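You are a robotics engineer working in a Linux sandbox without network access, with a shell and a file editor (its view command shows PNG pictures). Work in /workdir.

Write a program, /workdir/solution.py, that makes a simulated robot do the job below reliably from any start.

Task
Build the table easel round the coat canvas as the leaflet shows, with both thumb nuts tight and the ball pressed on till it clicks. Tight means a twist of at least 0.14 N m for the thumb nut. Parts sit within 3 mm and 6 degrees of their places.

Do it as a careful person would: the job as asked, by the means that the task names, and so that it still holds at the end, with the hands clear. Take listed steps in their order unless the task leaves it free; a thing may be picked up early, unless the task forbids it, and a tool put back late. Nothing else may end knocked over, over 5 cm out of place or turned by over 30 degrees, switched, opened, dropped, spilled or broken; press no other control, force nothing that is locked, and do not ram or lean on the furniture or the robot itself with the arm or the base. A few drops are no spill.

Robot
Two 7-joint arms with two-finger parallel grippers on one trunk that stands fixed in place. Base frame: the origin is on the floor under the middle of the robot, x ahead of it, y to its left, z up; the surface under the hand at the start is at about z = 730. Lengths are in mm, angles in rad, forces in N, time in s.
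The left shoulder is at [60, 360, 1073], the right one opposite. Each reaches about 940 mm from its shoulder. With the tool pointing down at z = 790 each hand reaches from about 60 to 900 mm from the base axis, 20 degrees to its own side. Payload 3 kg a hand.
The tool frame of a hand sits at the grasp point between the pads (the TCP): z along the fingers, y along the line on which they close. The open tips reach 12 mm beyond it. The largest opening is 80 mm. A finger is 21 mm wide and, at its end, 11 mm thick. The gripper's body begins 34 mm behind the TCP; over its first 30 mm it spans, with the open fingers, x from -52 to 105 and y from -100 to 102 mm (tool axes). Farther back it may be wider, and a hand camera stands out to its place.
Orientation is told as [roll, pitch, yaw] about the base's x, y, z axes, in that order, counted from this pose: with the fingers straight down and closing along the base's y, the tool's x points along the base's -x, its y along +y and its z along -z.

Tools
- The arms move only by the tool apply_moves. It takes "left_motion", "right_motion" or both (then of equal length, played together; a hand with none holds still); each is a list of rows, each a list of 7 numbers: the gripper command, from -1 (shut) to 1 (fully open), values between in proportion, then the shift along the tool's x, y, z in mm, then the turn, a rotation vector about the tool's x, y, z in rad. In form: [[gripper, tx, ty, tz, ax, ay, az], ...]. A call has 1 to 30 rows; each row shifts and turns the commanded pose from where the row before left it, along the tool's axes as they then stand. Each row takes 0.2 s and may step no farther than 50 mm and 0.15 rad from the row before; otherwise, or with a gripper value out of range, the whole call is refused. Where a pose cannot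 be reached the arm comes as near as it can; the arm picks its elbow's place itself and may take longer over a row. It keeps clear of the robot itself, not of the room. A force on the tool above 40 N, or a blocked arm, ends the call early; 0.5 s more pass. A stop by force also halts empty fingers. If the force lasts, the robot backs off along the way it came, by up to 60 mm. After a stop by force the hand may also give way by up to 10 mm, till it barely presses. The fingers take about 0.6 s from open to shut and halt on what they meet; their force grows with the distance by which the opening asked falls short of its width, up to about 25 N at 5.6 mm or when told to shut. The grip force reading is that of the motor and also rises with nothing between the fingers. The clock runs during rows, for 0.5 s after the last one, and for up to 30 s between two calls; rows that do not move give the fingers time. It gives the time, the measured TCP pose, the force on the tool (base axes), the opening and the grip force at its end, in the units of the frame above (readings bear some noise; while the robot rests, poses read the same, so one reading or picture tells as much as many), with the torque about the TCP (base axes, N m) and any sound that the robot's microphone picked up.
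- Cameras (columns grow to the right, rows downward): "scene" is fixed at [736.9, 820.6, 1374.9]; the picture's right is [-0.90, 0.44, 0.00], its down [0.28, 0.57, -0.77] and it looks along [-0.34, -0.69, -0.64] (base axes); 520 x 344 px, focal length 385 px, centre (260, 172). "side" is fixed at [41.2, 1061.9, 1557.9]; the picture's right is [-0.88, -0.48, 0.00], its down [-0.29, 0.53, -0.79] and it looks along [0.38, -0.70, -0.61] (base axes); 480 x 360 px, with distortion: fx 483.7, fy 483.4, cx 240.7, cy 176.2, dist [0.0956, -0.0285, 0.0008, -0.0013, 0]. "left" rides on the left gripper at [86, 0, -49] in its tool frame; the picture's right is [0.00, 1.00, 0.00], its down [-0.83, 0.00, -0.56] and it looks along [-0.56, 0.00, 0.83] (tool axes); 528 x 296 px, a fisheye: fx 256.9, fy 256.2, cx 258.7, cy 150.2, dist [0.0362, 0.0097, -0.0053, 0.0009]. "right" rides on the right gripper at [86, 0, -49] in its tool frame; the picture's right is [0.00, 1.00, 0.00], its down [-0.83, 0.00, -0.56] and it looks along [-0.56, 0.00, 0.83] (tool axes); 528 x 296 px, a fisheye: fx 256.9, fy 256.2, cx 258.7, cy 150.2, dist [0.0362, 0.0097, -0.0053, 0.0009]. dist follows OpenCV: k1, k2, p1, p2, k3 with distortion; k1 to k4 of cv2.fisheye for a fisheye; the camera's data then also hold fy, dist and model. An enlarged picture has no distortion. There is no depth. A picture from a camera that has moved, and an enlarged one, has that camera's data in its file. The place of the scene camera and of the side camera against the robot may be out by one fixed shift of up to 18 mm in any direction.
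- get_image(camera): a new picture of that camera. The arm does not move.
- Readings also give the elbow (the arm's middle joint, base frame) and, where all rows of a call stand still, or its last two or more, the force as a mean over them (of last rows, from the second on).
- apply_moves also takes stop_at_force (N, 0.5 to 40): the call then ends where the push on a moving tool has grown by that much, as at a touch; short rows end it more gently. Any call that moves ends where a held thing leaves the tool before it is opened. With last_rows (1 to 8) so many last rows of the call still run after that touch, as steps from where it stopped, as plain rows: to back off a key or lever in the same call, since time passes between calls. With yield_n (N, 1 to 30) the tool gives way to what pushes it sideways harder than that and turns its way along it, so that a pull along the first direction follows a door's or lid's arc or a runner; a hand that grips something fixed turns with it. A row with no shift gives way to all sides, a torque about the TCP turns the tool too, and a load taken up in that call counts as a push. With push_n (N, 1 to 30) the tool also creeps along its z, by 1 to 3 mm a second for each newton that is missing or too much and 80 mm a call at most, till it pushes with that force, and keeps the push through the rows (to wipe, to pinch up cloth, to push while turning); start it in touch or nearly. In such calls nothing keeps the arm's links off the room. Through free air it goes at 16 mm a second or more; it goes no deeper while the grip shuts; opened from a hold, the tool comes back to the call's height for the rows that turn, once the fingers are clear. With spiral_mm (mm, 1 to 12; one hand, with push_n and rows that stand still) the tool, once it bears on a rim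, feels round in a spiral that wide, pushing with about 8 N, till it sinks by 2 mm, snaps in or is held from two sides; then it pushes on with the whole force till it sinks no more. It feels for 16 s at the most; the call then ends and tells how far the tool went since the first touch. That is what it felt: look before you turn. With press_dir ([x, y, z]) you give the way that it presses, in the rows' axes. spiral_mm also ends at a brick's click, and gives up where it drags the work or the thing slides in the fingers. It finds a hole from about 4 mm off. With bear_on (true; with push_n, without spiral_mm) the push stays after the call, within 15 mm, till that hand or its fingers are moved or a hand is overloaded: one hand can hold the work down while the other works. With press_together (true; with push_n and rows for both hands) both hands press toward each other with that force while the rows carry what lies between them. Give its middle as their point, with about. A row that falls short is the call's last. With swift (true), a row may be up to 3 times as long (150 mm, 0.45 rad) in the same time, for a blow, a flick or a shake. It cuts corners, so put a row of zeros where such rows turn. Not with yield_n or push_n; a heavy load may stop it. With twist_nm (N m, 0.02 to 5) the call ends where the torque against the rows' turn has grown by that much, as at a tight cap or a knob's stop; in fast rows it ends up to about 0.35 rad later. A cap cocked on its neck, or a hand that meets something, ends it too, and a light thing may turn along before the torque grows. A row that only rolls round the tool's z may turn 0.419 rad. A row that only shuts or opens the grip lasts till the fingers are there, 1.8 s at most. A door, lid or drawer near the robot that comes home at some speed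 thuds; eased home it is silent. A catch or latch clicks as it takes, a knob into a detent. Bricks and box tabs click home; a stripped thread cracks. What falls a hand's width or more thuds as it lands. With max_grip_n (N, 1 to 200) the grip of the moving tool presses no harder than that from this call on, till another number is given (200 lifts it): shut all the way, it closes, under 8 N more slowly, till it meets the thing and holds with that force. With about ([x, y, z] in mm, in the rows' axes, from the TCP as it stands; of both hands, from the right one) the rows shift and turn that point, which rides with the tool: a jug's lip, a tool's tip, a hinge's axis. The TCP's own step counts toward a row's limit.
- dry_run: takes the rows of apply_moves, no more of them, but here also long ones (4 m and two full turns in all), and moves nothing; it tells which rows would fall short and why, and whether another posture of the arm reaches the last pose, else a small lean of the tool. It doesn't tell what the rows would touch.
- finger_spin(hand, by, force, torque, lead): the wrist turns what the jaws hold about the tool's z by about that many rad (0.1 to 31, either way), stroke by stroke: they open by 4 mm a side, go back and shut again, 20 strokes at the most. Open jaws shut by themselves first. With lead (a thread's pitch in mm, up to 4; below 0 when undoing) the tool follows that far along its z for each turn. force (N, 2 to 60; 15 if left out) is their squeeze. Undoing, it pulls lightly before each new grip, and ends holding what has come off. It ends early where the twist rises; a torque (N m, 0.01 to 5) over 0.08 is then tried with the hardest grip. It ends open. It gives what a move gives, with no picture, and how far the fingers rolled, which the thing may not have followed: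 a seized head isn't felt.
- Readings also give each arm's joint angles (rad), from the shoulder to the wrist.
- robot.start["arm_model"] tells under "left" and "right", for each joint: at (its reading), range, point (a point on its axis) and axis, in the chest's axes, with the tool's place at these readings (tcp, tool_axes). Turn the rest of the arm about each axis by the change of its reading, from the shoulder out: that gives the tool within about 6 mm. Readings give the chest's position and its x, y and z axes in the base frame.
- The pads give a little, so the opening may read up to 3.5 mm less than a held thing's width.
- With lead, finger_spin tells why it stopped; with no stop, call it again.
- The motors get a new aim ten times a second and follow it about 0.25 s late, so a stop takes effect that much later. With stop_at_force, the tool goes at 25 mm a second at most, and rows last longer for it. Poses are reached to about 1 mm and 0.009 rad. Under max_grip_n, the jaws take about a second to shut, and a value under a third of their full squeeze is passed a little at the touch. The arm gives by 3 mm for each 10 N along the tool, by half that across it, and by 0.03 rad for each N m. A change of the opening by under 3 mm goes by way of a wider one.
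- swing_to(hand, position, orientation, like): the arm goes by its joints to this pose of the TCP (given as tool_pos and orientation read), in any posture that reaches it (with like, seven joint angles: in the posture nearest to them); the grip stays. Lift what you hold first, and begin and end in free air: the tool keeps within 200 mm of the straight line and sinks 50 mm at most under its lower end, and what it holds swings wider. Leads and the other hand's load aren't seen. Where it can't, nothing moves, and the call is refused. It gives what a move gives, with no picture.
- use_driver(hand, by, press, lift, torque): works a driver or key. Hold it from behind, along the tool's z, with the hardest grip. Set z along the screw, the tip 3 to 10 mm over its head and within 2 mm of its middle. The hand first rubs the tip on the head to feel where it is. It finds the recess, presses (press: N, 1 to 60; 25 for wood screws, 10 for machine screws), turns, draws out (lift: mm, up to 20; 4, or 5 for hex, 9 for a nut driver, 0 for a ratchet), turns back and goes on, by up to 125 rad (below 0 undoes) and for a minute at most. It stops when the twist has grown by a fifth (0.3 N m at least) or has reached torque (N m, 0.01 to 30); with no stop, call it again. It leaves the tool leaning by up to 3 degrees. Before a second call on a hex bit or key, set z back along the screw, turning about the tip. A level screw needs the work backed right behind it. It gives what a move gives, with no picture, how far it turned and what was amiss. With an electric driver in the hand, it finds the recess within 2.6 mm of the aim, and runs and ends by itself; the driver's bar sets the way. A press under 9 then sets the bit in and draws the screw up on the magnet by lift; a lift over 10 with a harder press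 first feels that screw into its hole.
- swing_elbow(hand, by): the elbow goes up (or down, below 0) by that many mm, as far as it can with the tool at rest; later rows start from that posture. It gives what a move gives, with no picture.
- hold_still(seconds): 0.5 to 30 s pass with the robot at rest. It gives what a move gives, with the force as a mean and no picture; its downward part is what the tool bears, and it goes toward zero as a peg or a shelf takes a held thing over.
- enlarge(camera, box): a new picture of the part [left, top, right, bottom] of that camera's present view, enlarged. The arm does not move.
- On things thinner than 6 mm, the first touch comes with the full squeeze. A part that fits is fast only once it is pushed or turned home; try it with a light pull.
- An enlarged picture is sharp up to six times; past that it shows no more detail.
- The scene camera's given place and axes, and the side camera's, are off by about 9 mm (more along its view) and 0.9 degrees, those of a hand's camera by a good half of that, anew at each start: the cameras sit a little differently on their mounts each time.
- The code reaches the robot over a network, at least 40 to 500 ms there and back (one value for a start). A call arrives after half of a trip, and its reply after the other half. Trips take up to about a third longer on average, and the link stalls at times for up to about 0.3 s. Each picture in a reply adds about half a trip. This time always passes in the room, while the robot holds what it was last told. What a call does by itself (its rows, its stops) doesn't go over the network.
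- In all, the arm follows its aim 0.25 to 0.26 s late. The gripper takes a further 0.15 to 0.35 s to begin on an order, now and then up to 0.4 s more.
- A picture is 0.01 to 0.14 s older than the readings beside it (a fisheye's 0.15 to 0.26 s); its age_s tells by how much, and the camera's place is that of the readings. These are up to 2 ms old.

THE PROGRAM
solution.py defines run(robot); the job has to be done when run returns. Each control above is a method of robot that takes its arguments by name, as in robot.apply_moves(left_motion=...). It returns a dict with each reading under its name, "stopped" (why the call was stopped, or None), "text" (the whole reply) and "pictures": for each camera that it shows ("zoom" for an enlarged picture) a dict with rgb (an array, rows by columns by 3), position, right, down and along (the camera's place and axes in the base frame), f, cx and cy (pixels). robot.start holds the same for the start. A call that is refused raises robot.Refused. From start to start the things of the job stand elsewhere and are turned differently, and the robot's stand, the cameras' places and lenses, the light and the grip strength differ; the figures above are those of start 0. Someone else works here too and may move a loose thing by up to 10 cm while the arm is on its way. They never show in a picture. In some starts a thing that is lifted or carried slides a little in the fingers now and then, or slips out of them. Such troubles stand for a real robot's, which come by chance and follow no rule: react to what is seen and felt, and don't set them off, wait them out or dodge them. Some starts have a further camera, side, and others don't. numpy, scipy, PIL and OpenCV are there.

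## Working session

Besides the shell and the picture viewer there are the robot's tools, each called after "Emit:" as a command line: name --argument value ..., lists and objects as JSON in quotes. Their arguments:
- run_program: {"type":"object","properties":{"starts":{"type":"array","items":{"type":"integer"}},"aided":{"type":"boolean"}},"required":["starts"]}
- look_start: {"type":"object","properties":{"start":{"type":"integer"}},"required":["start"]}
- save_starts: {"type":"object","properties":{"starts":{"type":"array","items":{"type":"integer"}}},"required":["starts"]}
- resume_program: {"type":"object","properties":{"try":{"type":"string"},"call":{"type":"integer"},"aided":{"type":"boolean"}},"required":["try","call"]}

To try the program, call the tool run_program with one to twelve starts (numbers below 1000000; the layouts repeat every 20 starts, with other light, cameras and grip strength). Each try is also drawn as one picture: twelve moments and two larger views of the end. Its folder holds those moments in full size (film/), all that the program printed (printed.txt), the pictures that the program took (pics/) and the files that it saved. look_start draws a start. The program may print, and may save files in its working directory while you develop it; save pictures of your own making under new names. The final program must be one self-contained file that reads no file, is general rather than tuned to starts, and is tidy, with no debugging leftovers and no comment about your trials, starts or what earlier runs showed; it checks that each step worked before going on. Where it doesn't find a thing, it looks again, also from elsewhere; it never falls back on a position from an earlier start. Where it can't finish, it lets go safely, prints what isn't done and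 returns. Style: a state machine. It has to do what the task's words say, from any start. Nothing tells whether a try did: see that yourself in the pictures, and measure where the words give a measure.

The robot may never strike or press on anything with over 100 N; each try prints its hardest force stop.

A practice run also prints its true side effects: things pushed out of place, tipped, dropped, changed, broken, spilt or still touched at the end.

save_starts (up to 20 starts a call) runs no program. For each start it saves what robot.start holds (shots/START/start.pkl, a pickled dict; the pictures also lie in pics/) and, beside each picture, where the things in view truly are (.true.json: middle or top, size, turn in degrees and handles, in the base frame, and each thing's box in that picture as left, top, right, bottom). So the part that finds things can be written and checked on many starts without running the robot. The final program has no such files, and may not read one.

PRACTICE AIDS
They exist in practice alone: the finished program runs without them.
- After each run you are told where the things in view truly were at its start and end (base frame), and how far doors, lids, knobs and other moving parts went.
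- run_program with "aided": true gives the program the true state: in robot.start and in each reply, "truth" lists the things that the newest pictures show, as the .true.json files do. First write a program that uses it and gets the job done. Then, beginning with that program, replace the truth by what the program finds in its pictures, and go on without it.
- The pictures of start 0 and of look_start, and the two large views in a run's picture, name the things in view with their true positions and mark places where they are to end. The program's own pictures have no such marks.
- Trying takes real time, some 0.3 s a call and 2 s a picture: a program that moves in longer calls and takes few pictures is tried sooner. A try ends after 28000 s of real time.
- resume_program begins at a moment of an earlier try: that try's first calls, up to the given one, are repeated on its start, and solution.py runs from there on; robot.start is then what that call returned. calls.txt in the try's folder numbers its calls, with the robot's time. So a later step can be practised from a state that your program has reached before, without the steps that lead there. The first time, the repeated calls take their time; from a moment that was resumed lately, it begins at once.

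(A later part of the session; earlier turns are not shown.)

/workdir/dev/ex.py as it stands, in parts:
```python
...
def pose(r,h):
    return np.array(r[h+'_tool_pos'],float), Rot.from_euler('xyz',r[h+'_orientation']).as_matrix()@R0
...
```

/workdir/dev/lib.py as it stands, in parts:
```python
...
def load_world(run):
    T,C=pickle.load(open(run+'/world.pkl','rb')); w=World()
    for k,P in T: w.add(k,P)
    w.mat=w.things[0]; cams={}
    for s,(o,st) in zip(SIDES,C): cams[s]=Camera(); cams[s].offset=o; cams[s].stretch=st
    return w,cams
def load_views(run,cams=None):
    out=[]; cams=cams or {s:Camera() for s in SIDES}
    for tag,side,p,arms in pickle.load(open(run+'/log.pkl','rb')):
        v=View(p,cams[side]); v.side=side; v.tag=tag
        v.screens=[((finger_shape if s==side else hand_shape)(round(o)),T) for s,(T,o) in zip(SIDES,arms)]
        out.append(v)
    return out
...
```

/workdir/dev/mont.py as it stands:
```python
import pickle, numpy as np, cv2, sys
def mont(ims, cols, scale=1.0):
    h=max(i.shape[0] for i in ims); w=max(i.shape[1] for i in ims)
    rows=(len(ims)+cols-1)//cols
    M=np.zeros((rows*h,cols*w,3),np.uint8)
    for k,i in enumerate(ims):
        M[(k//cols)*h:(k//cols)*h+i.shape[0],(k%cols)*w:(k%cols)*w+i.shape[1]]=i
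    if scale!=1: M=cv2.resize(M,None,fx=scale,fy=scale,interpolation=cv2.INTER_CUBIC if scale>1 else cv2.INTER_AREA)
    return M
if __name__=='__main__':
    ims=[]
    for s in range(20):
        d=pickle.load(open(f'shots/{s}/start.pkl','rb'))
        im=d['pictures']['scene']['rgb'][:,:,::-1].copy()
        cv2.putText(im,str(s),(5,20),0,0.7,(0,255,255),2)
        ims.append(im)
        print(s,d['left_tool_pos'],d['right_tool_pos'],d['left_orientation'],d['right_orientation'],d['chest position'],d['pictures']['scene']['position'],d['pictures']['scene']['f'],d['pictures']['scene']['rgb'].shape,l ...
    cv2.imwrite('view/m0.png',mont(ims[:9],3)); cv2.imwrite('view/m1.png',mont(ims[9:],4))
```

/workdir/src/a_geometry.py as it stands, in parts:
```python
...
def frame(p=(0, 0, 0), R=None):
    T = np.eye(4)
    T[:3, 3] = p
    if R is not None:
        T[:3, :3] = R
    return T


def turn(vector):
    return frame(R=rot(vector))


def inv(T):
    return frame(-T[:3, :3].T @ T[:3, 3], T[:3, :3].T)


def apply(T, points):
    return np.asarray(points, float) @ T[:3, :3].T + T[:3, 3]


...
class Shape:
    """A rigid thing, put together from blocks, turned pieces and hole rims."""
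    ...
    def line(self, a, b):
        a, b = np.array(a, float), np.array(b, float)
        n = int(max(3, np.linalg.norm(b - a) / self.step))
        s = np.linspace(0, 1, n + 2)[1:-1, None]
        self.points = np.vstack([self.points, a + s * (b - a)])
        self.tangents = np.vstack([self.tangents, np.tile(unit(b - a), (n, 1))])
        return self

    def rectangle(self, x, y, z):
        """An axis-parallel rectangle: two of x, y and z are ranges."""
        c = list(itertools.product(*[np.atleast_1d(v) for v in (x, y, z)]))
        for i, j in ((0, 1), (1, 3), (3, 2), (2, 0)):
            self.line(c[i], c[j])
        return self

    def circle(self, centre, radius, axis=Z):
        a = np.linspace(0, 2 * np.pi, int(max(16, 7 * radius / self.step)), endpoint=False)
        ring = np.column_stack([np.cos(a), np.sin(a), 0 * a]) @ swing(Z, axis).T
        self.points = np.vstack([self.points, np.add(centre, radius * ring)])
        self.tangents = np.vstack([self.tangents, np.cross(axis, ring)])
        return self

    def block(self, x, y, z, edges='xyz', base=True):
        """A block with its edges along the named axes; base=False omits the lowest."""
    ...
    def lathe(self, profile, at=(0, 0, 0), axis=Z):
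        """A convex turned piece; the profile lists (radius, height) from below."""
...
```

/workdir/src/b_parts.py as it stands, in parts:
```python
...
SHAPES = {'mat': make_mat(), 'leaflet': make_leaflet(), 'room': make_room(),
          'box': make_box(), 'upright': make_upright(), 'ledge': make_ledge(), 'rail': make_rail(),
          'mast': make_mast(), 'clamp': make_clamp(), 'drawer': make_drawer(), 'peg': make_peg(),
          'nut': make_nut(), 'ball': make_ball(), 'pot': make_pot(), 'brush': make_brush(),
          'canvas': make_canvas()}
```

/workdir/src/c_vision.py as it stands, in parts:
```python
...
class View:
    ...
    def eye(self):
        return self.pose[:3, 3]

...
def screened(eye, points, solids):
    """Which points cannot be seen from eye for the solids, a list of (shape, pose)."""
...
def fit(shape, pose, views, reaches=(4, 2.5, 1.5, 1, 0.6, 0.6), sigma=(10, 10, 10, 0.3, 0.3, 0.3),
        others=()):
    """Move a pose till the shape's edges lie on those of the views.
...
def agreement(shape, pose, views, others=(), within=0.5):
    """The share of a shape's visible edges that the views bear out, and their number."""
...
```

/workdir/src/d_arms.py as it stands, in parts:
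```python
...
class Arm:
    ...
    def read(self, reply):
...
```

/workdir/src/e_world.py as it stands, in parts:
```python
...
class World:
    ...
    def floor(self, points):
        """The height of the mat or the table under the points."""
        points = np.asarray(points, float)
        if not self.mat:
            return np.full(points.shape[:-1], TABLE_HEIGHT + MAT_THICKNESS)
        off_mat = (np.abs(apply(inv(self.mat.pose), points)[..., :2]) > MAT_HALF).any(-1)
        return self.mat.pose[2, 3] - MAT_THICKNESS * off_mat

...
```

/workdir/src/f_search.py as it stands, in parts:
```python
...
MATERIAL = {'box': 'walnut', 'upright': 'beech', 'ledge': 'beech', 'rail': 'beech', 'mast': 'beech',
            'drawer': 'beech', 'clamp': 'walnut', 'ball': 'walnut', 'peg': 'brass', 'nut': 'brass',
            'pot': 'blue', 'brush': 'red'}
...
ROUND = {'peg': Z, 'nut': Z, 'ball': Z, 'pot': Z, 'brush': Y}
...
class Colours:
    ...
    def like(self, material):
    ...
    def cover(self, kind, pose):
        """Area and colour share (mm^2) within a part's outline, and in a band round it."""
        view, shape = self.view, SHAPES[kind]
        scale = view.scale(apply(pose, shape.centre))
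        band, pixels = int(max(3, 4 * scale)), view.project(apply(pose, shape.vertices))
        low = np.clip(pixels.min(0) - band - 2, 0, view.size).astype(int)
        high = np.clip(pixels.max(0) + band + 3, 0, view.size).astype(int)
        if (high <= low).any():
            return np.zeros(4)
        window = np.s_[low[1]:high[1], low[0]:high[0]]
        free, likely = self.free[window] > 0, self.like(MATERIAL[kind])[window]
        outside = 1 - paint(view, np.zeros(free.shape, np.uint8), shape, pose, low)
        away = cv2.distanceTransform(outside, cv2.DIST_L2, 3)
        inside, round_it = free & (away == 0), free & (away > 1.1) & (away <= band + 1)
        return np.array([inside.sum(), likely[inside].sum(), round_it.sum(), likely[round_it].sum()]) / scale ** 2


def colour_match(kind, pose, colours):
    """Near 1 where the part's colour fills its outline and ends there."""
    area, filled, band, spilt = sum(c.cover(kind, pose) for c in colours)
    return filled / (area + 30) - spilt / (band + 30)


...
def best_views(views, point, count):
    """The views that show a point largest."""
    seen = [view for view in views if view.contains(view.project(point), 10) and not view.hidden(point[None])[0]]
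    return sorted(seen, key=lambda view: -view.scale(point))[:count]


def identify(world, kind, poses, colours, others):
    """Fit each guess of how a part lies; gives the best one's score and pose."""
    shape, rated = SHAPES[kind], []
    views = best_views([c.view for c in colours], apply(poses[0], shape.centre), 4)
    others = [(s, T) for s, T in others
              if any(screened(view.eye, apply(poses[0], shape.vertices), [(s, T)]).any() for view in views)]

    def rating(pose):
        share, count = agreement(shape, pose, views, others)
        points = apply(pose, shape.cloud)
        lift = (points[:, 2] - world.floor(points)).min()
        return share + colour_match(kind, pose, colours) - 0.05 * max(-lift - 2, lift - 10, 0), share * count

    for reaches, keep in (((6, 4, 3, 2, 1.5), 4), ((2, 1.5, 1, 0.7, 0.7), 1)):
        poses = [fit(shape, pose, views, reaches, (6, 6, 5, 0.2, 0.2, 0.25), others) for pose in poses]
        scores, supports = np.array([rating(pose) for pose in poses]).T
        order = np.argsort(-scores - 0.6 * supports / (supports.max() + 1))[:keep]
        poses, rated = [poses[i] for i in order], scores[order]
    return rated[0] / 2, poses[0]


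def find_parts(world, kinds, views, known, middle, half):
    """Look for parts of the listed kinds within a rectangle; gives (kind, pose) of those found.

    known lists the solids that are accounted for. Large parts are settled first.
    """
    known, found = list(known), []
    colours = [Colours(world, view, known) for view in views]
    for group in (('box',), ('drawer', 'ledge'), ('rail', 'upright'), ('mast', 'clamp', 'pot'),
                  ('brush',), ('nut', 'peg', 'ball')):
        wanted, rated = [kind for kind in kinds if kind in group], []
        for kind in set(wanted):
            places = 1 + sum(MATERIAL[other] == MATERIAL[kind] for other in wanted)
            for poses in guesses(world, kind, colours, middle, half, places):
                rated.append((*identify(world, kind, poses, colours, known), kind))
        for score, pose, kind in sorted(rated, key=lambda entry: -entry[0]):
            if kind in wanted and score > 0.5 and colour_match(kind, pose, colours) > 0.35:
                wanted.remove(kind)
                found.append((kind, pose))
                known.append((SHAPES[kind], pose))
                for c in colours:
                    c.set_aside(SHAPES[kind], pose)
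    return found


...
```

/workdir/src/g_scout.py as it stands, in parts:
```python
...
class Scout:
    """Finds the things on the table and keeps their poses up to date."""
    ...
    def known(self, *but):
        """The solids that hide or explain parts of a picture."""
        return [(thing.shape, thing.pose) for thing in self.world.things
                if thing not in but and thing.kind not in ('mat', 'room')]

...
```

View /workdir/view/a.png

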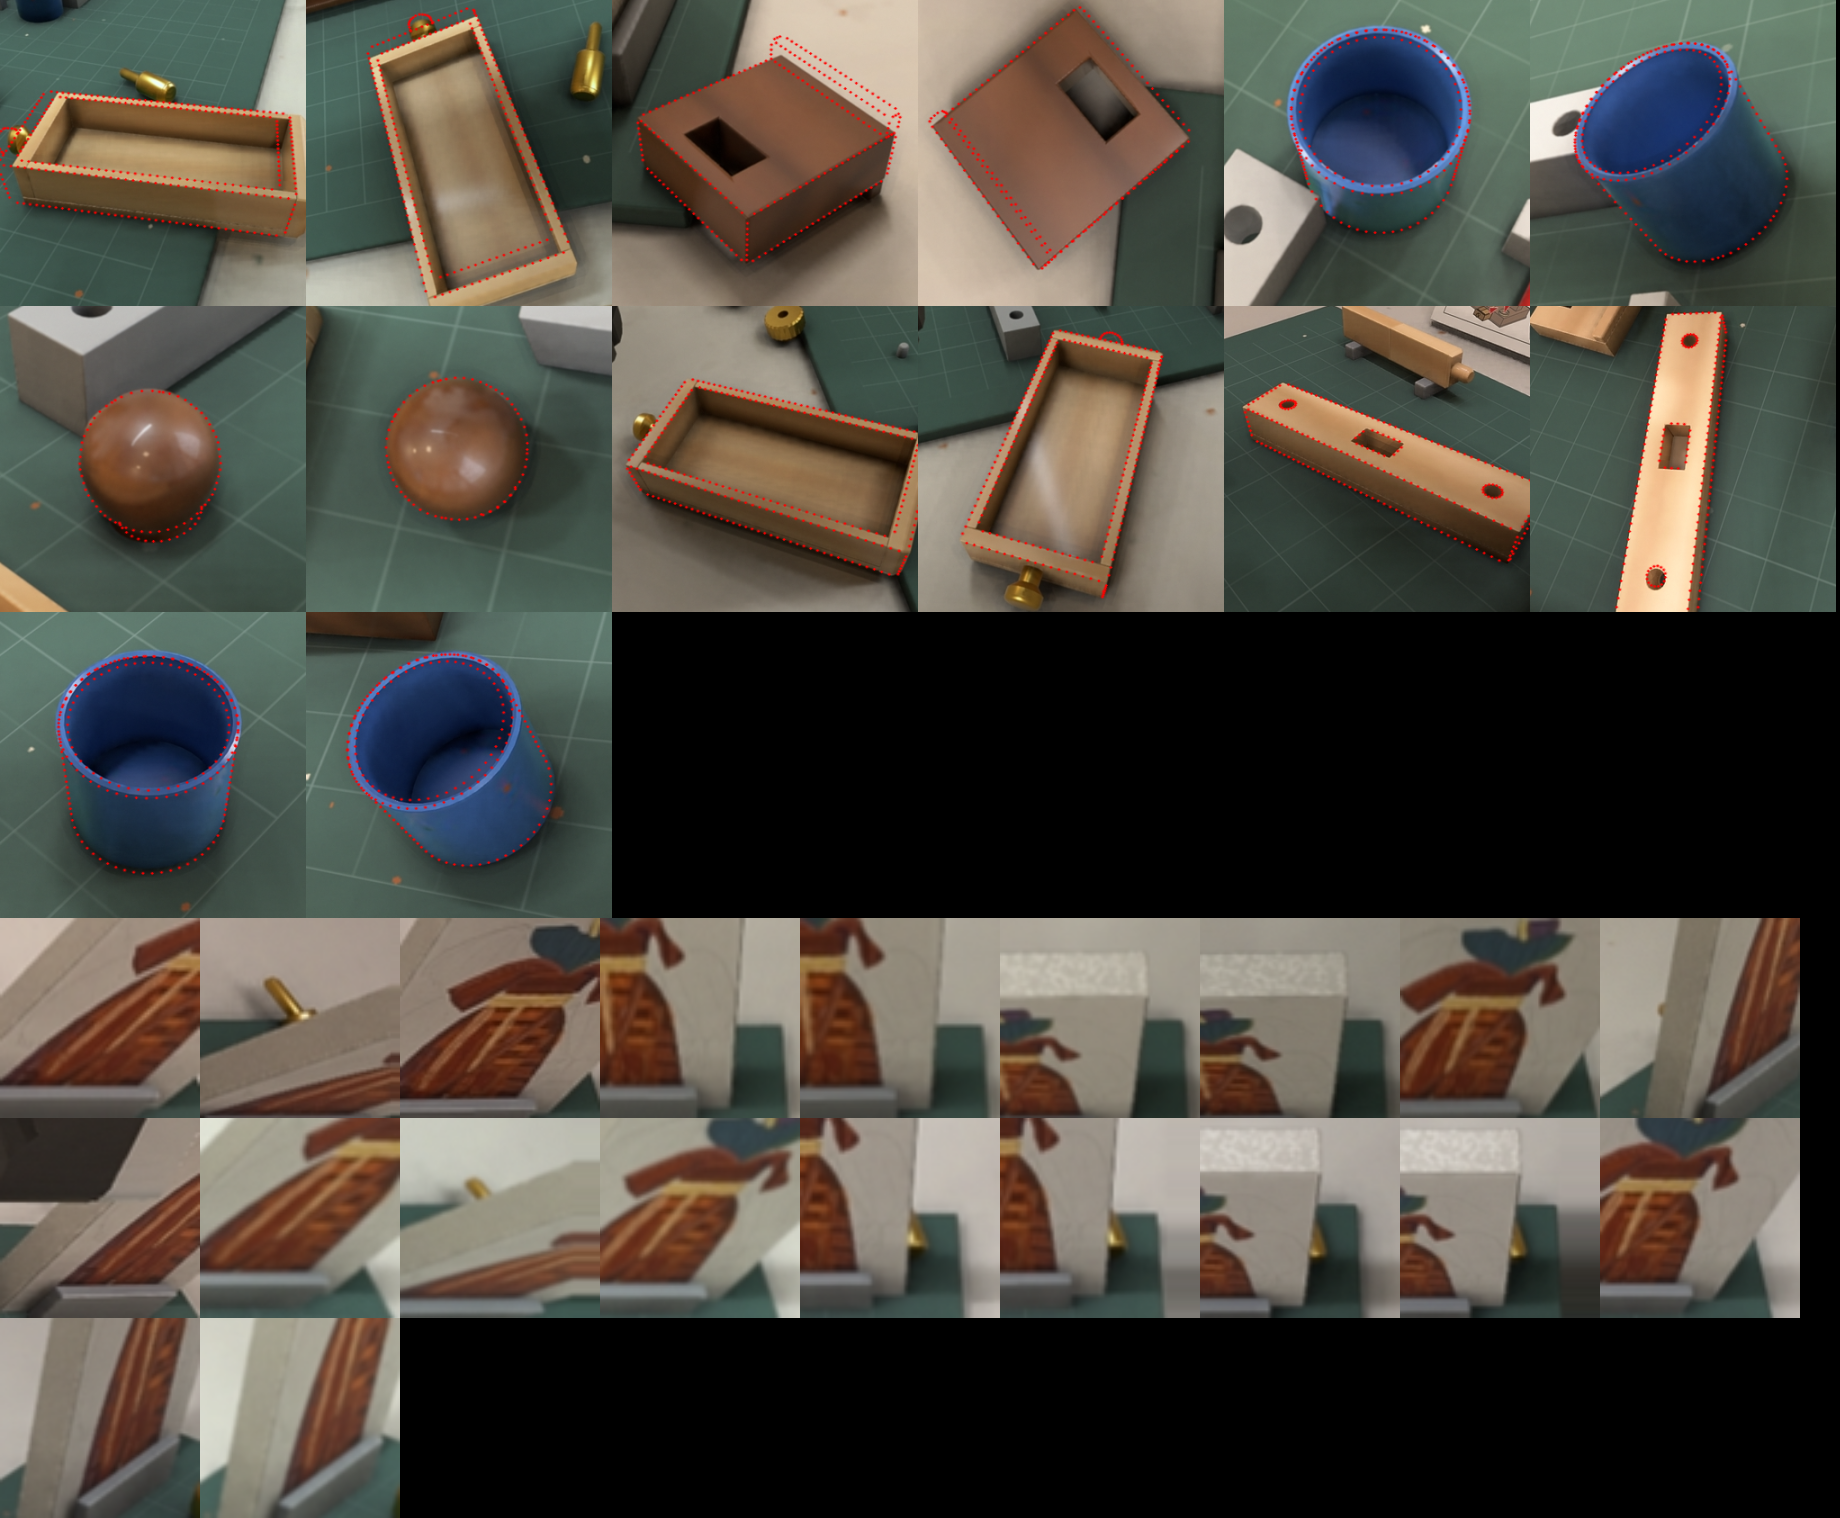

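```bash
cd /workdir && python3 - <<'E'
s=open('src/f_search.py').read()
a=s.index('def identify('); b=s.index('def find_parts(')
s=s[:a]+'''def lookalikes(kind, pose):
    """The pose, and others in which the part would show much the same outline."""
    shape = SHAPES[kind]
    if kind == 'ball':
        return [pose]
    middle = frame(np.median(shape.cloud, 0) if kind == 'drawer' else shape.cloud.mean(0))
    turns = [np.pi * X] if kind in ROUND else [np.pi * X, np.pi * Y, np.pi * Z]
    turns += [np.pi / 2 * Z, -np.pi / 2 * Z] * (kind in ('clamp', 'upright'))
    poses = [pose] + [pose @ middle @ turn(vector) @ inv(middle) for vector in turns]
    length = np.eye(3)[np.ptp(shape.vertices, axis=0).argmax()]
    return poses + [pose @ frame(d * length) for d in (-6, 6) if shape.radius > 45]


def identify(world, kind, poses, colours, others):
    """Fit each guess of how a part lies; gives the best one's score and pose."""
    shape = SHAPES[kind]
    views = best_views([c.view for c in colours], apply(poses[0], shape.centre), 4)
    others = [(s, T) for s, T in others
              if any(screened(view.eye, apply(poses[0], shape.vertices), [(s, T)]).any() for view in views)]

    def rating(pose):
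        share, count = agreement(shape, pose, views, others)
        points = apply(pose, shape.cloud)
        lift = (points[:, 2] - world.floor(points)).min()
        return share + colour_match(kind, pose, colours) - 0.05 * max(-lift - 2, lift - 10, 0), share * count

    def ranked(poses, reaches):
        poses = [fit(shape, pose, views, reaches, (6, 6, 5, 0.2, 0.2, 0.25), others) for pose in poses]
        scores, supports = np.array([rating(pose) for pose in poses]).T
        return [(scores[i] / 2, poses[i]) for i in np.argsort(-scores - 0.6 * supports / (supports.max() + 1))]

    poses = [pose for _, pose in ranked(poses, (6, 4, 3, 2, 1.5))]
    poses = [pose for _, pose in ranked(lookalikes(kind, poses[0]) + poses[1:3], (3, 2, 1.5, 1))]
    return ranked(lookalikes(kind, poses[0])[:1] + poses[1:2], (1.5, 1, 0.7, 0.7))[0]


'''.replace("lookalikes(kind, poses[0])[:1] + poses[1:2]","poses[:2]")+s[b:]
s=s.replace("free, likely = self.free[window] > 0, self.like(MATERIAL[kind])[window]\n","free, likely = self.free[window] > 0, self.like(MATERIAL[kind])[window]\n        if kind in ('drawer', 'box'):\n            likely = np.maximum(likely, self.like('brass')[window])\n")
open('src/f_search.py','w').write(s)
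E
cat > dev/t_dims.py <<'E'
exec(open('/workdir/dev/lib.py').read())
cv2.setNumThreads(1)
def pot(a,b,c,d,e): return Shape(2.0).lathe([(a-0.5,0),(a,0.6),(b,d)]).lathe([(c,d),(c,30)]).circle((0,0,30),e).circle((0,0,30),c)
def ball(r,c,h,hole):
    a=np.radians(np.arange(-56,89,16)); return Shape(1.5).lathe(np.column_stack([r*np.cos(a),c+r*np.sin(a)])).lathe([(h,0),(h,3)]).circle((0,0,0),hole)
def nut(c,h,r,ch,hole): return Shape(1.5).lathe([(c,0),(c,h)]).lathe([(r-ch,h),(r,h+ch),(r,14-ch),(r-ch,14)]).circle((0,0,14),hole).circle((0,0,0),hole)
def peg(t,th,p,h,r,top,c): return Shape(1.5).lathe([(t,0),(p,th),(p,h)]).lathe([(r-.45,h),(r,h+.6),(r,39-c),(top,39)])
def drawer(L,W,H,f,b,w,kr,k0,k1,st):
    s=Shape().block((0,L),(-W,W),(0,3),edges='')
    for x,y in (((0,f),(-W,W)),((b,L),(-W,W)),((0,L),(-W,-w)),((0,L),(w,W))): s.block(x,y,(0,H),edges='')
    s.rectangle((0,L),(-W,W),0).rectangle((0,L),(-W,W),H).rectangle((f,b),(-w,w),H)
    for x,y in itertools.product((0,L),(-W,W)): s.line((x,y,0),(x,y,H))
    s.step=1.5
    return s.lathe([(st,0),(st,k0)],(0,0,11),-X).lathe([(kr-1.5,k0),(kr,k0+1.5),(kr,k1-1.5),(kr-1.5,k1)],(0,0,11),-X)
M=dict(pot=(pot,[16.4,16.5,17.4,27.5,15.3]),ball=(ball,[11.9,11.8,7.5,3.7]),nut=(nut,[7,4,11.4,.7,3]),peg=(peg,[1.6,2.5,2.8,17,6.45,4.8,2]),drawer=(drawer,[119,28,22,6,113,24,6,7,14,2.8]))
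data={}
for s in (4,7,10,13,14):
    run=f'runs/009_start{s}'; w,cams=load_world(run); V=load_views(run,cams); sc=Scout(None,w)
    parts=[t for t in w.things if t.kind in('peg','nut','ball','pot','clamp','rail','drawer')]
    for i,t in enumerate(parts):
        if t.kind in sys.argv[1:]:
            vs=[v for v in V if v.tag==f'{t.kind}{i}']
            P=find_parts(w,[t.kind],vs,sc.known(t),t.centre,(t.shape.radius+30,)*2)[0][1]
            data.setdefault(t.kind,[]).extend([[v],P] for v in vs)
def mk(f,p):
    s=f(*p); s.vertices=np.vstack(s.solids); s.centre=(s.vertices.min(0)+s.vertices.max(0))/2; s.radius=70; return s
for k,D in data.items():
    f,p=M[k]; p=np.array(p,float)
    for it in range(4):
        sh=mk(f,p)
        for d in D: d[1]=fit(sh,d[1],d[0],(1,.7,.5),(.5,.5,.5,.03,.03,.03))
        for j in range(len(p)):
            c=[]
            for dd in (0,-.15,.15,-.4,.4,-1,1):
                q=p.copy(); q[j]+=dd
                if q[j]<=0.1: continue
                sh=mk(f,q); c.append((np.mean([agreement(sh,P,vs,within=.25)[0] for vs,P in D])-abs(dd)*.002,dd))
            p[j]+=max(c)[1]
    print(k,p,round(max(c)[0],3))
E
python3 dev/t_dims.py pot ball drawer & python3 dev/t_dims.py nut peg > /tmp/b.txt; wait; cat /tmp/b.txt
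```

```text
drawer [118.4   28.    22.     6.   112.85  24.     6.15   7.    14.     3.35] 0.848
pot [16.55 17.05 17.4  27.8  15.7 ] 0.699
ball [11.9 11.8  7.5  3.7] 0.774
nut [ 6.15  3.7  11.85  1.15  3.3 ] 0.826
peg [ 1.6   1.85  2.8  17.7   6.3   4.8   2.  ] 0.881
```

```bash
cd /workdir && ls && wc -l src/*.py && cat build.py
```

```text
build.py
dev
pics
runs
shots
solution.py
src
start0
view
  225 src/a_geometry.py
  152 src/b_parts.py
  237 src/c_vision.py
  268 src/d_arms.py
  221 src/e_world.py
  295 src/f_search.py
  148 src/g_scout.py
 1546 total
"""build.py            -> final solution.py
   build.py dev/x.py   -> src + that script (development)"""
import glob,sys
text='\n\n'.join(open(f).read() for f in sorted(glob.glob('/workdir/src/*.py')))
for extra in sys.argv[1:]: text+='\n\n'+(open(extra).read() if extra.endswith('.py') else extra+'\n')
compile(text,'solution.py','exec')
open('/workdir/solution.py','w').write(text)
print(len(text.splitlines()),'lines')
```

```bash
cd /workdir && cat src/a_geometry.py src/b_parts.py
```

```text
import copy
import functools
import itertools

import cv2
import numpy as np
from scipy.spatial import ConvexHull, cKDTree
from scipy.spatial.transform import Rotation

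# ---------------------------------------------------------------------------
# Poses (4 x 4 matrices, mm)
# ---------------------------------------------------------------------------

X, Y, Z = np.eye(3)
DEG = np.pi / 180


def unit(v):
    v = np.asarray(v, float)
    return v / np.maximum(np.linalg.norm(v, axis=-1, keepdims=True), 1e-12)


def rot(vector):
    return cv2.Rodrigues(np.asarray(vector, float))[0]


def rotvec(R):
    return Rotation.from_matrix(R[:3, :3]).as_rotvec()


def frame(p=(0, 0, 0), R=None):
    T = np.eye(4)
    T[:3, 3] = p
    if R is not None:
        T[:3, :3] = R
    return T


def turn(vector):
    return frame(R=rot(vector))


def inv(T):
    return frame(-T[:3, :3].T @ T[:3, 3], T[:3, :3].T)


def apply(T, points):
    return np.asarray(points, float) @ T[:3, :3].T + T[:3, 3]


def shifted(T, offset):
    return frame(T[:3, 3] + offset, T[:3, :3])


def gap(A, B):
    """Distance and angle between two poses."""
    cosine = (np.trace(A[:3, :3].T @ B[:3, :3]) - 1) / 2
    return np.linalg.norm(A[:3, 3] - B[:3, 3]), np.arccos(np.clip(cosine, -1, 1))


def between(A, B, s):
    step = rotvec(A[:3, :3].T @ B[:3, :3])
    return frame(A[:3, 3] + s * (B[:3, 3] - A[:3, 3]), A[:3, :3] @ rot(s * step))


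def swing(a, b):
    """The smallest rotation that takes direction a to direction b."""
    a, b = unit(a), unit(b)
    axis = np.cross(a, b)
    if np.linalg.norm(axis) < 1e-9:
        axis = np.cross(a, X if abs(a[0]) < 0.9 else Y)
    return rot(unit(axis) * np.arccos(np.clip(a @ b, -1, 1)))


def level(T):
    """The nearest pose whose z points straight up."""
    return frame(T[:3, 3], swing(T[:3, 2], Z) @ T[:3, :3])


def tool_frame(p, approach, closing):
    z = unit(approach)
    y = unit(closing - z * (z @ closing))
    return frame(p, np.column_stack([np.cross(y, z), y, z]))


# ---------------------------------------------------------------------------
# Shapes: convex solids with the edges that show in a picture
# ---------------------------------------------------------------------------

class Shape:
    """A rigid thing, put together from blocks, turned pieces and hole rims."""

    def __init__(self, step=3.0):
        self.step = step
        self.solids = []
        self.planes = []
        self.lathes = []
        self.points = np.zeros((0, 3))
        self.tangents = np.zeros((0, 3))

    def solid(self, vertices):
        vertices = np.asarray(vertices, float)
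        self.solids.append(vertices)
        self.planes.append(np.unique(ConvexHull(vertices).equations.round(5), axis=0))
        return self

    def line(self, a, b):
        a, b = np.array(a, float), np.array(b, float)
        n = int(max(3, np.linalg.norm(b - a) / self.step))
        s = np.linspace(0, 1, n + 2)[1:-1, None]
        self.points = np.vstack([self.points, a + s * (b - a)])
        self.tangents = np.vstack([self.tangents, np.tile(unit(b - a), (n, 1))])
        return self

    def rectangle(self, x, y, z):
        """An axis-parallel rectangle: two of x, y and z are ranges."""
        c = list(itertools.product(*[np.atleast_1d(v) for v in (x, y, z)]))
        for i, j in ((0, 1), (1, 3), (3, 2), (2, 0)):
            self.line(c[i], c[j])
        return self

    def circle(self, centre, radius, axis=Z):
        a = np.linspace(0, 2 * np.pi, int(max(16, 7 * radius / self.step)), endpoint=False)
        ring = np.column_stack([np.cos(a), np.sin(a), 0 * a]) @ swing(Z, axis).T
        self.points = np.vstack([self.points, np.add(centre, radius * ring)])
        self.tangents = np.vstack([self.tangents, np.cross(axis, ring)])
        return self

    def block(self, x, y, z, edges='xyz', base=True):
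        """A block with its edges along the named axes; base=False omits the lowest."""
        c = np.array(list(itertools.product(x, y, z)), float)
        for i, j in itertools.combinations(range(8), 2):
            along = np.flatnonzero(c[i] != c[j])
            if len(along) == 1 and 'xyz'[along[0]] in edges and (base or c[j, 2] != z[0]):
                self.line(c[i], c[j])
        return self.solid(c)

    def lathe(self, profile, at=(0, 0, 0), axis=Z):
        """A convex turned piece; the profile lists (radius, height) from below."""
        profile = np.array(profile, float)
        T = frame(at, swing(Z, axis))
        self.lathes.append((profile, T))
        a = np.linspace(0, 2 * np.pi, 16, endpoint=False)
        rings = [np.column_stack([r * np.cos(a), r * np.sin(a), z + 0 * a]) for r, z in profile]
        return self.solid(apply(T, np.vstack(rings)))

    def add(self, other, T):
        """Take in another shape at a pose."""
        for vertices in other.solids:
            self.solid(apply(T, vertices))
        self.lathes += [(profile, T @ place) for profile, place in other.lathes]
        self.points = np.vstack([self.points, apply(T, other.points)])
        self.tangents = np.vstack([self.tangents, other.tangents @ T[:3, :3].T])
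        return self

    def done(self, spacing=4.0):
        self.vertices = np.vstack(self.solids)
        low, high = self.vertices.min(0), self.vertices.max(0)
        self.centre = (low + high) / 2
        self.radius = np.linalg.norm(self.vertices - self.centre, axis=1).max()
        self.cloud = np.vstack([self._surface(v, spacing) for v in self.solids])
        return self

    @staticmethod
    def _surface(vertices, spacing):
        """Points that cover a solid's surface."""
        found = []
        for a, b, c in vertices[ConvexHull(vertices).simplices]:
            n = int(np.ceil(max(np.linalg.norm(e) for e in (b - a, c - a, c - b)) / spacing * 1.5))
            u, v = np.triu_indices(n + 1)
            found.append(a + np.outer(u, b - a) / n + np.outer(n - v, c - a) / n)
        found = np.vstack(found)
        _, first = np.unique(np.round(found / spacing), axis=0, return_index=True)
        return np.vstack([vertices[::1 + len(vertices) // 40], found[first]])

    def blocks(self, eye, points, shrink=0.3):
        """Which sight lines from eye to the points pass through the shape."""
        hidden = np.zeros(len(points), bool)
        rays = points - eye
        for planes in self.planes:
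            start = planes[:, :3] @ eye + planes[:, 3] + shrink
            rate = rays @ planes[:, :3].T
            rate[np.abs(rate) < 1e-9] = 1e-9
            t = -start / rate
            enter = np.where(rate < 0, t, 0).max(1)
            leave = np.where(rate > 0, t, 1).min(1)
            hidden |= enter < np.minimum(leave, 1)
        return hidden

    def _contour(self, profile, eye):
        """Outline points and tangents of a turned piece, seen from eye."""
        r, z = profile.T
        bearing, reach = np.arctan2(eye[1], eye[0]), max(np.hypot(eye[0], eye[1]), 1e-6)
        normal = unit(np.column_stack([np.diff(z), -np.diff(r)]))
        limit = (r[:-1] - normal[:, 1] / normal[:, 0] * (eye[2] - z[:-1])) / reach
        half = np.arccos(np.clip(limit, -1, 1))
        points, tangents = [], []
        for i in np.flatnonzero(np.abs(limit) < 1):
            for a in (bearing - half[i], bearing + half[i]):
                ends = np.column_stack([r[i:i + 2] * np.cos(a), r[i:i + 2] * np.sin(a), z[i:i + 2]])
                n = int(max(1, np.linalg.norm(ends[1] - ends[0]) / self.step))
                points.append(ends[0] + np.outer((np.arange(n) + 0.5) / n, ends[1] - ends[0]))
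                tangents.append(np.tile(unit(ends[1] - ends[0]), (n, 1)))
        half = np.r_[np.pi * (eye[2] < z[0]), half, np.pi * (eye[2] > z[-1])]
        for i in range(len(r)):
            n = int(abs(half[i + 1] - half[i]) * r[i] / self.step + 0.5)
            if n:
                a = half[i] + (half[i + 1] - half[i]) * (np.arange(n) + 0.5) / n
                a = np.r_[bearing - a, bearing + a]
                points.append(np.column_stack([r[i] * np.cos(a), r[i] * np.sin(a), z[i] + 0 * a]))
                tangents.append(np.column_stack([-np.sin(a), np.cos(a), 0 * a]))
        if not points:
            return np.zeros((0, 3)), np.zeros((0, 3))
        return np.vstack(points), np.vstack(tangents)

    def edges(self, eye):
        """Points and tangents of all edges that are in sight from eye."""
        points, tangents = [self.points], [self.tangents]
        for profile, T in self.lathes:
            p, t = self._contour(profile, apply(inv(T), eye))
            points.append(apply(T, p))
            tangents.append(t @ T[:3, :3].T)
        points, tangents = np.vstack(points), np.vstack(tangents)
        seen = ~self.blocks(eye, points)
        return points[seen], tangents[seen]
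# ---------------------------------------------------------------------------
# The kit. Each part's axes are those of the built easel: x to its back, z up.
# ---------------------------------------------------------------------------

DECK = 36.0                                            # top of the box over the mat
SOCKETS = frame((29.3, 0, 60.3), rot(8 * DEG * Y))     # between the two mouths; the easel leans back
POST_Y = 50.0
RING = (-50.0, -62.0)
CLIP_X, CLIP_Y = -56.5, (-6.0, 40.0)
SLOT_Z = (8.0, 31.0)
MAT_HALF, MAT_THICKNESS = np.array([170.0, 350.0]), 8.0
TABLE = np.array([(-210.0, -915.0), (490.0, 435.0)])   # its corners, from the middle of the mat
PAGE = turn(30 * DEG * Y)                              # how the leaflet leans
PEG_HOLE, SHOULDER = 35.0, 138.0                       # over an upright's foot


def make_socket_block():
    s = Shape(3.0).block((-16, 16), (-75, 75), (-25, 0), base=False)
    s.step = 1.5
    for y in (-POST_Y, POST_Y):
        s.rectangle((-7.3, 7.3), (y - 7.3, y + 7.3), 0)
    return s


def make_box():
    s = Shape(5.0).block((-77.5, 77.5), (-90, 90), (0, DECK), base=False).add(make_socket_block(), SOCKETS)
    s.step = 2.5
    s.rectangle(-77.5, (-29, 29), SLOT_Z)
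    s.lathe([(21, DECK), (21, DECK + 6)], (*RING, 0)).circle((*RING, DECK + 6), 18).circle((*RING, DECK + 6), 21)
    for y in CLIP_Y:
        s.block((CLIP_X - 12, CLIP_X + 12), (y - 3.6, y + 3.6), (DECK, DECK + 9), edges='')
        for x in (CLIP_X - 12, CLIP_X + 7):
            s.block((x, x + 5), (y - 3.6, y + 3.6), (DECK, DECK + 16), base=False)
    return s.done()


def make_upright():
    s = Shape().block((-7, 7), (-7, 7), (1.5, SHOULDER), base=False)
    s.block((-5.5, 5.5), (-5.5, 5.5), (0, 1.5), edges='').rectangle((-5.5, 5.5), (-5.5, 5.5), 0)
    s.step = 1.5
    s.lathe([(2.4, SHOULDER), (2.4, 165), (1.5, 166)])
    return s.circle((-7, 0, PEG_HOLE), 3.1, X).circle((7, 0, PEG_HOLE), 3.1, X).done()


def make_ledge():
    s = Shape().block((-38, 13), (-72, 72), (0, 12)).block((-38, -32.3), (-72, 72), (12, 16.7), base=False)
    s.block((-12.8, -8.5), (-38, 38), (12, 16.7), base=False)
    for y in (-POST_Y, POST_Y):
        s.rectangle((-7.5, 7.5), (y - 7.5, y + 7.5), 12)
    return s.done()


def make_rail():
    s = Shape().block((-13, 13), (-65, 65), (0, 18)).rectangle((-5.5, 5.5), (-9.5, 9.5), 18)
    return s.circle((0, -POST_Y, 18), 3.5).circle((0, POST_Y, 18), 3.5).done()


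def make_mast():
    s = Shape().block((-5, 5), (-9, 9), (0, 88), edges='z').lathe([(3.5, 88), (3.5, 96.5), (2.2, 98)])
    return s.rectangle((-3.5, 3.5), (-7.5, 7.5), 0).rectangle((-4, 4), (-8, 8), 88).done()


def make_clamp():
    s = Shape(2.0).block((-37, 11), (-22, 22), (0, 16)).block((-37, -33), (-22, 22), (-6, 0))
    return s.rectangle((-5.5, 5.5), (-9.5, 9.5), 16).done()


def make_drawer():
    s = Shape().block((0, 120), (-28, 28), (0, 3), edges='')
    for x, y in (((0, 6), (-28, 28)), ((113, 120), (-28, 28)), ((0, 120), (-28, -24)), ((0, 120), (24, 28))):
        s.block(x, y, (0, 22), edges='')
    s.rectangle((0, 119), (-28, 28), 0).rectangle((0, 119), (-28, 28), 22).rectangle((6, 113), (-24, 24), 22)
    for x, y in itertools.product((0, 119), (-28, 28)):
        s.line((x, y, 0), (x, y, 22))
    s.step = 1.5
    s.lathe([(2.5, 0), (2.5, 7)], (0, 0, 11), -X)
    return s.lathe([(4, 6), (6, 8), (6, 12), (4, 14)], (0, 0, 11), -X).done()


def make_peg():
    s = Shape(1.5).lathe([(1.6, 0), (2.8, 2.5), (2.8, 17)])
    return s.lathe([(6, 17), (6.45, 17.6), (6.45, 37), (4.8, 39)]).done()


def make_nut():
    s = Shape(1.5).lathe([(7, 0), (7, 4)]).lathe([(10.7, 4), (11.4, 4.7), (11.4, 13.3), (10.7, 14)])
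    return s.circle((0, 0, 14), 3).circle((0, 0, 0), 3).done()


def make_ball():
    a = np.radians(np.arange(-56, 89, 16))
    s = Shape(1.5).lathe(np.column_stack([11.9 * np.cos(a), 11.8 + 11.9 * np.sin(a)]))
    return s.lathe([(7.5, 0), (7.5, 3)]).circle((0, 0, 0), 3.7).done()


def make_pot():
    return Shape(2.0).lathe([(16, 0), (16.8, 1), (17, 30)]).circle((0, 0, 30), 15.3).circle((0, 0, 30), 17).done()


def make_brush():
    s = Shape(2.0).lathe([(2.8, -60), (4.5, -42), (5, -25), (5, 20), (3.8, 40)], axis=Y)
    return s.lathe([(3.8, 40), (3.6, 48), (0.6, 60)], axis=Y).done()


def make_canvas():
    return Shape(5.0).block((-8, 8), (-50, 50), (0, 150)).done()


def make_mat():
    """The work mat with its grey rests; the origin is the middle of its top."""
    (x, y), s = MAT_HALF, Shape(8.0)
    s.rectangle((-x, x), (-y, y), 0)
    for side in (-1, 1):
        s.block((-x, x), (side * y - side, side * y), (-MAT_THICKNESS, 0), edges='')
        s.block((side * x - side, side * x), (-y, y), (-MAT_THICKNESS, 0), edges='')
    s.step = 4.0
    s.block((-16, 6), (-313, -229), (0, 20), base=False)
    for y in (-140, -170):
        s.block((101, 137), (y - 4, y + 4), (0, 7), base=False)
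    for x in (117.5, 142.5):
        s.block((x - 4, x + 4), (-310, -240), (0, 16), base=False)
    for x, y in (*itertools.product((-125, -73), (202, 290)), (135, 210), (135, 270), (53, -205), (53, -251)):
        s.block((x - 12, x + 12), (y - 4, y + 4), (0, 8), edges='')
    for x, y in itertools.product((43.5, 62.5), (-205, -251)):
        s.block((x - 2.5, x + 2.5), (y - 4, y + 4), (8, 15), edges='')
    return s.lathe([(3, 0), (3, 8)], (-74, -299, 0)).done()


def make_leaflet():
    """The leaflet on its stand; the origin is on the table, under the middle of its lower edge."""
    page = Shape(10.0).block((0, 4), (-210, 210), (6, 306), edges='').rectangle(0, (-210, 210), (6, 306))
    for z in (14.5, 102, 189, 276.5):
        page.line((0, -201, z), (0, 201, z))
    for y, z in ((-201.5, 14.5), (-121, 102), (-40.3, 14.5), (40.3, 102), (121, 14.5), (201.5, 14.5)):
        page.line((0, y, z), (0, y, 276.5))
    page.step = 3.0
    page.rectangle(0, (-158, -83), (23, 85))
    return Shape().add(page, PAGE).block((0, 190), (-210, 210), (0, 4), edges='').done(9.0)


def make_room():
    """The walls and the shelf round the table, in the mat's axes."""
    s = Shape().block((TABLE[1][0], TABLE[1][0] + 1), (TABLE[0][1], TABLE[1][1]), (0, 700), edges='')
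    s.block((-400, TABLE[1][0]), (TABLE[0][1] - 1, TABLE[0][1]), (0, 700), edges='')
    return s.block((80, TABLE[1][0]), (TABLE[1][1] + 10, TABLE[1][1] + 200), (0, 700), edges='').done(30.0)


SHAPES = {'mat': make_mat(), 'leaflet': make_leaflet(), 'room': make_room(),
          'box': make_box(), 'upright': make_upright(), 'ledge': make_ledge(), 'rail': make_rail(),
          'mast': make_mast(), 'clamp': make_clamp(), 'drawer': make_drawer(), 'peg': make_peg(),
          'nut': make_nut(), 'ball': make_ball(), 'pot': make_pot(), 'brush': make_brush(),
          'canvas': make_canvas()}
```

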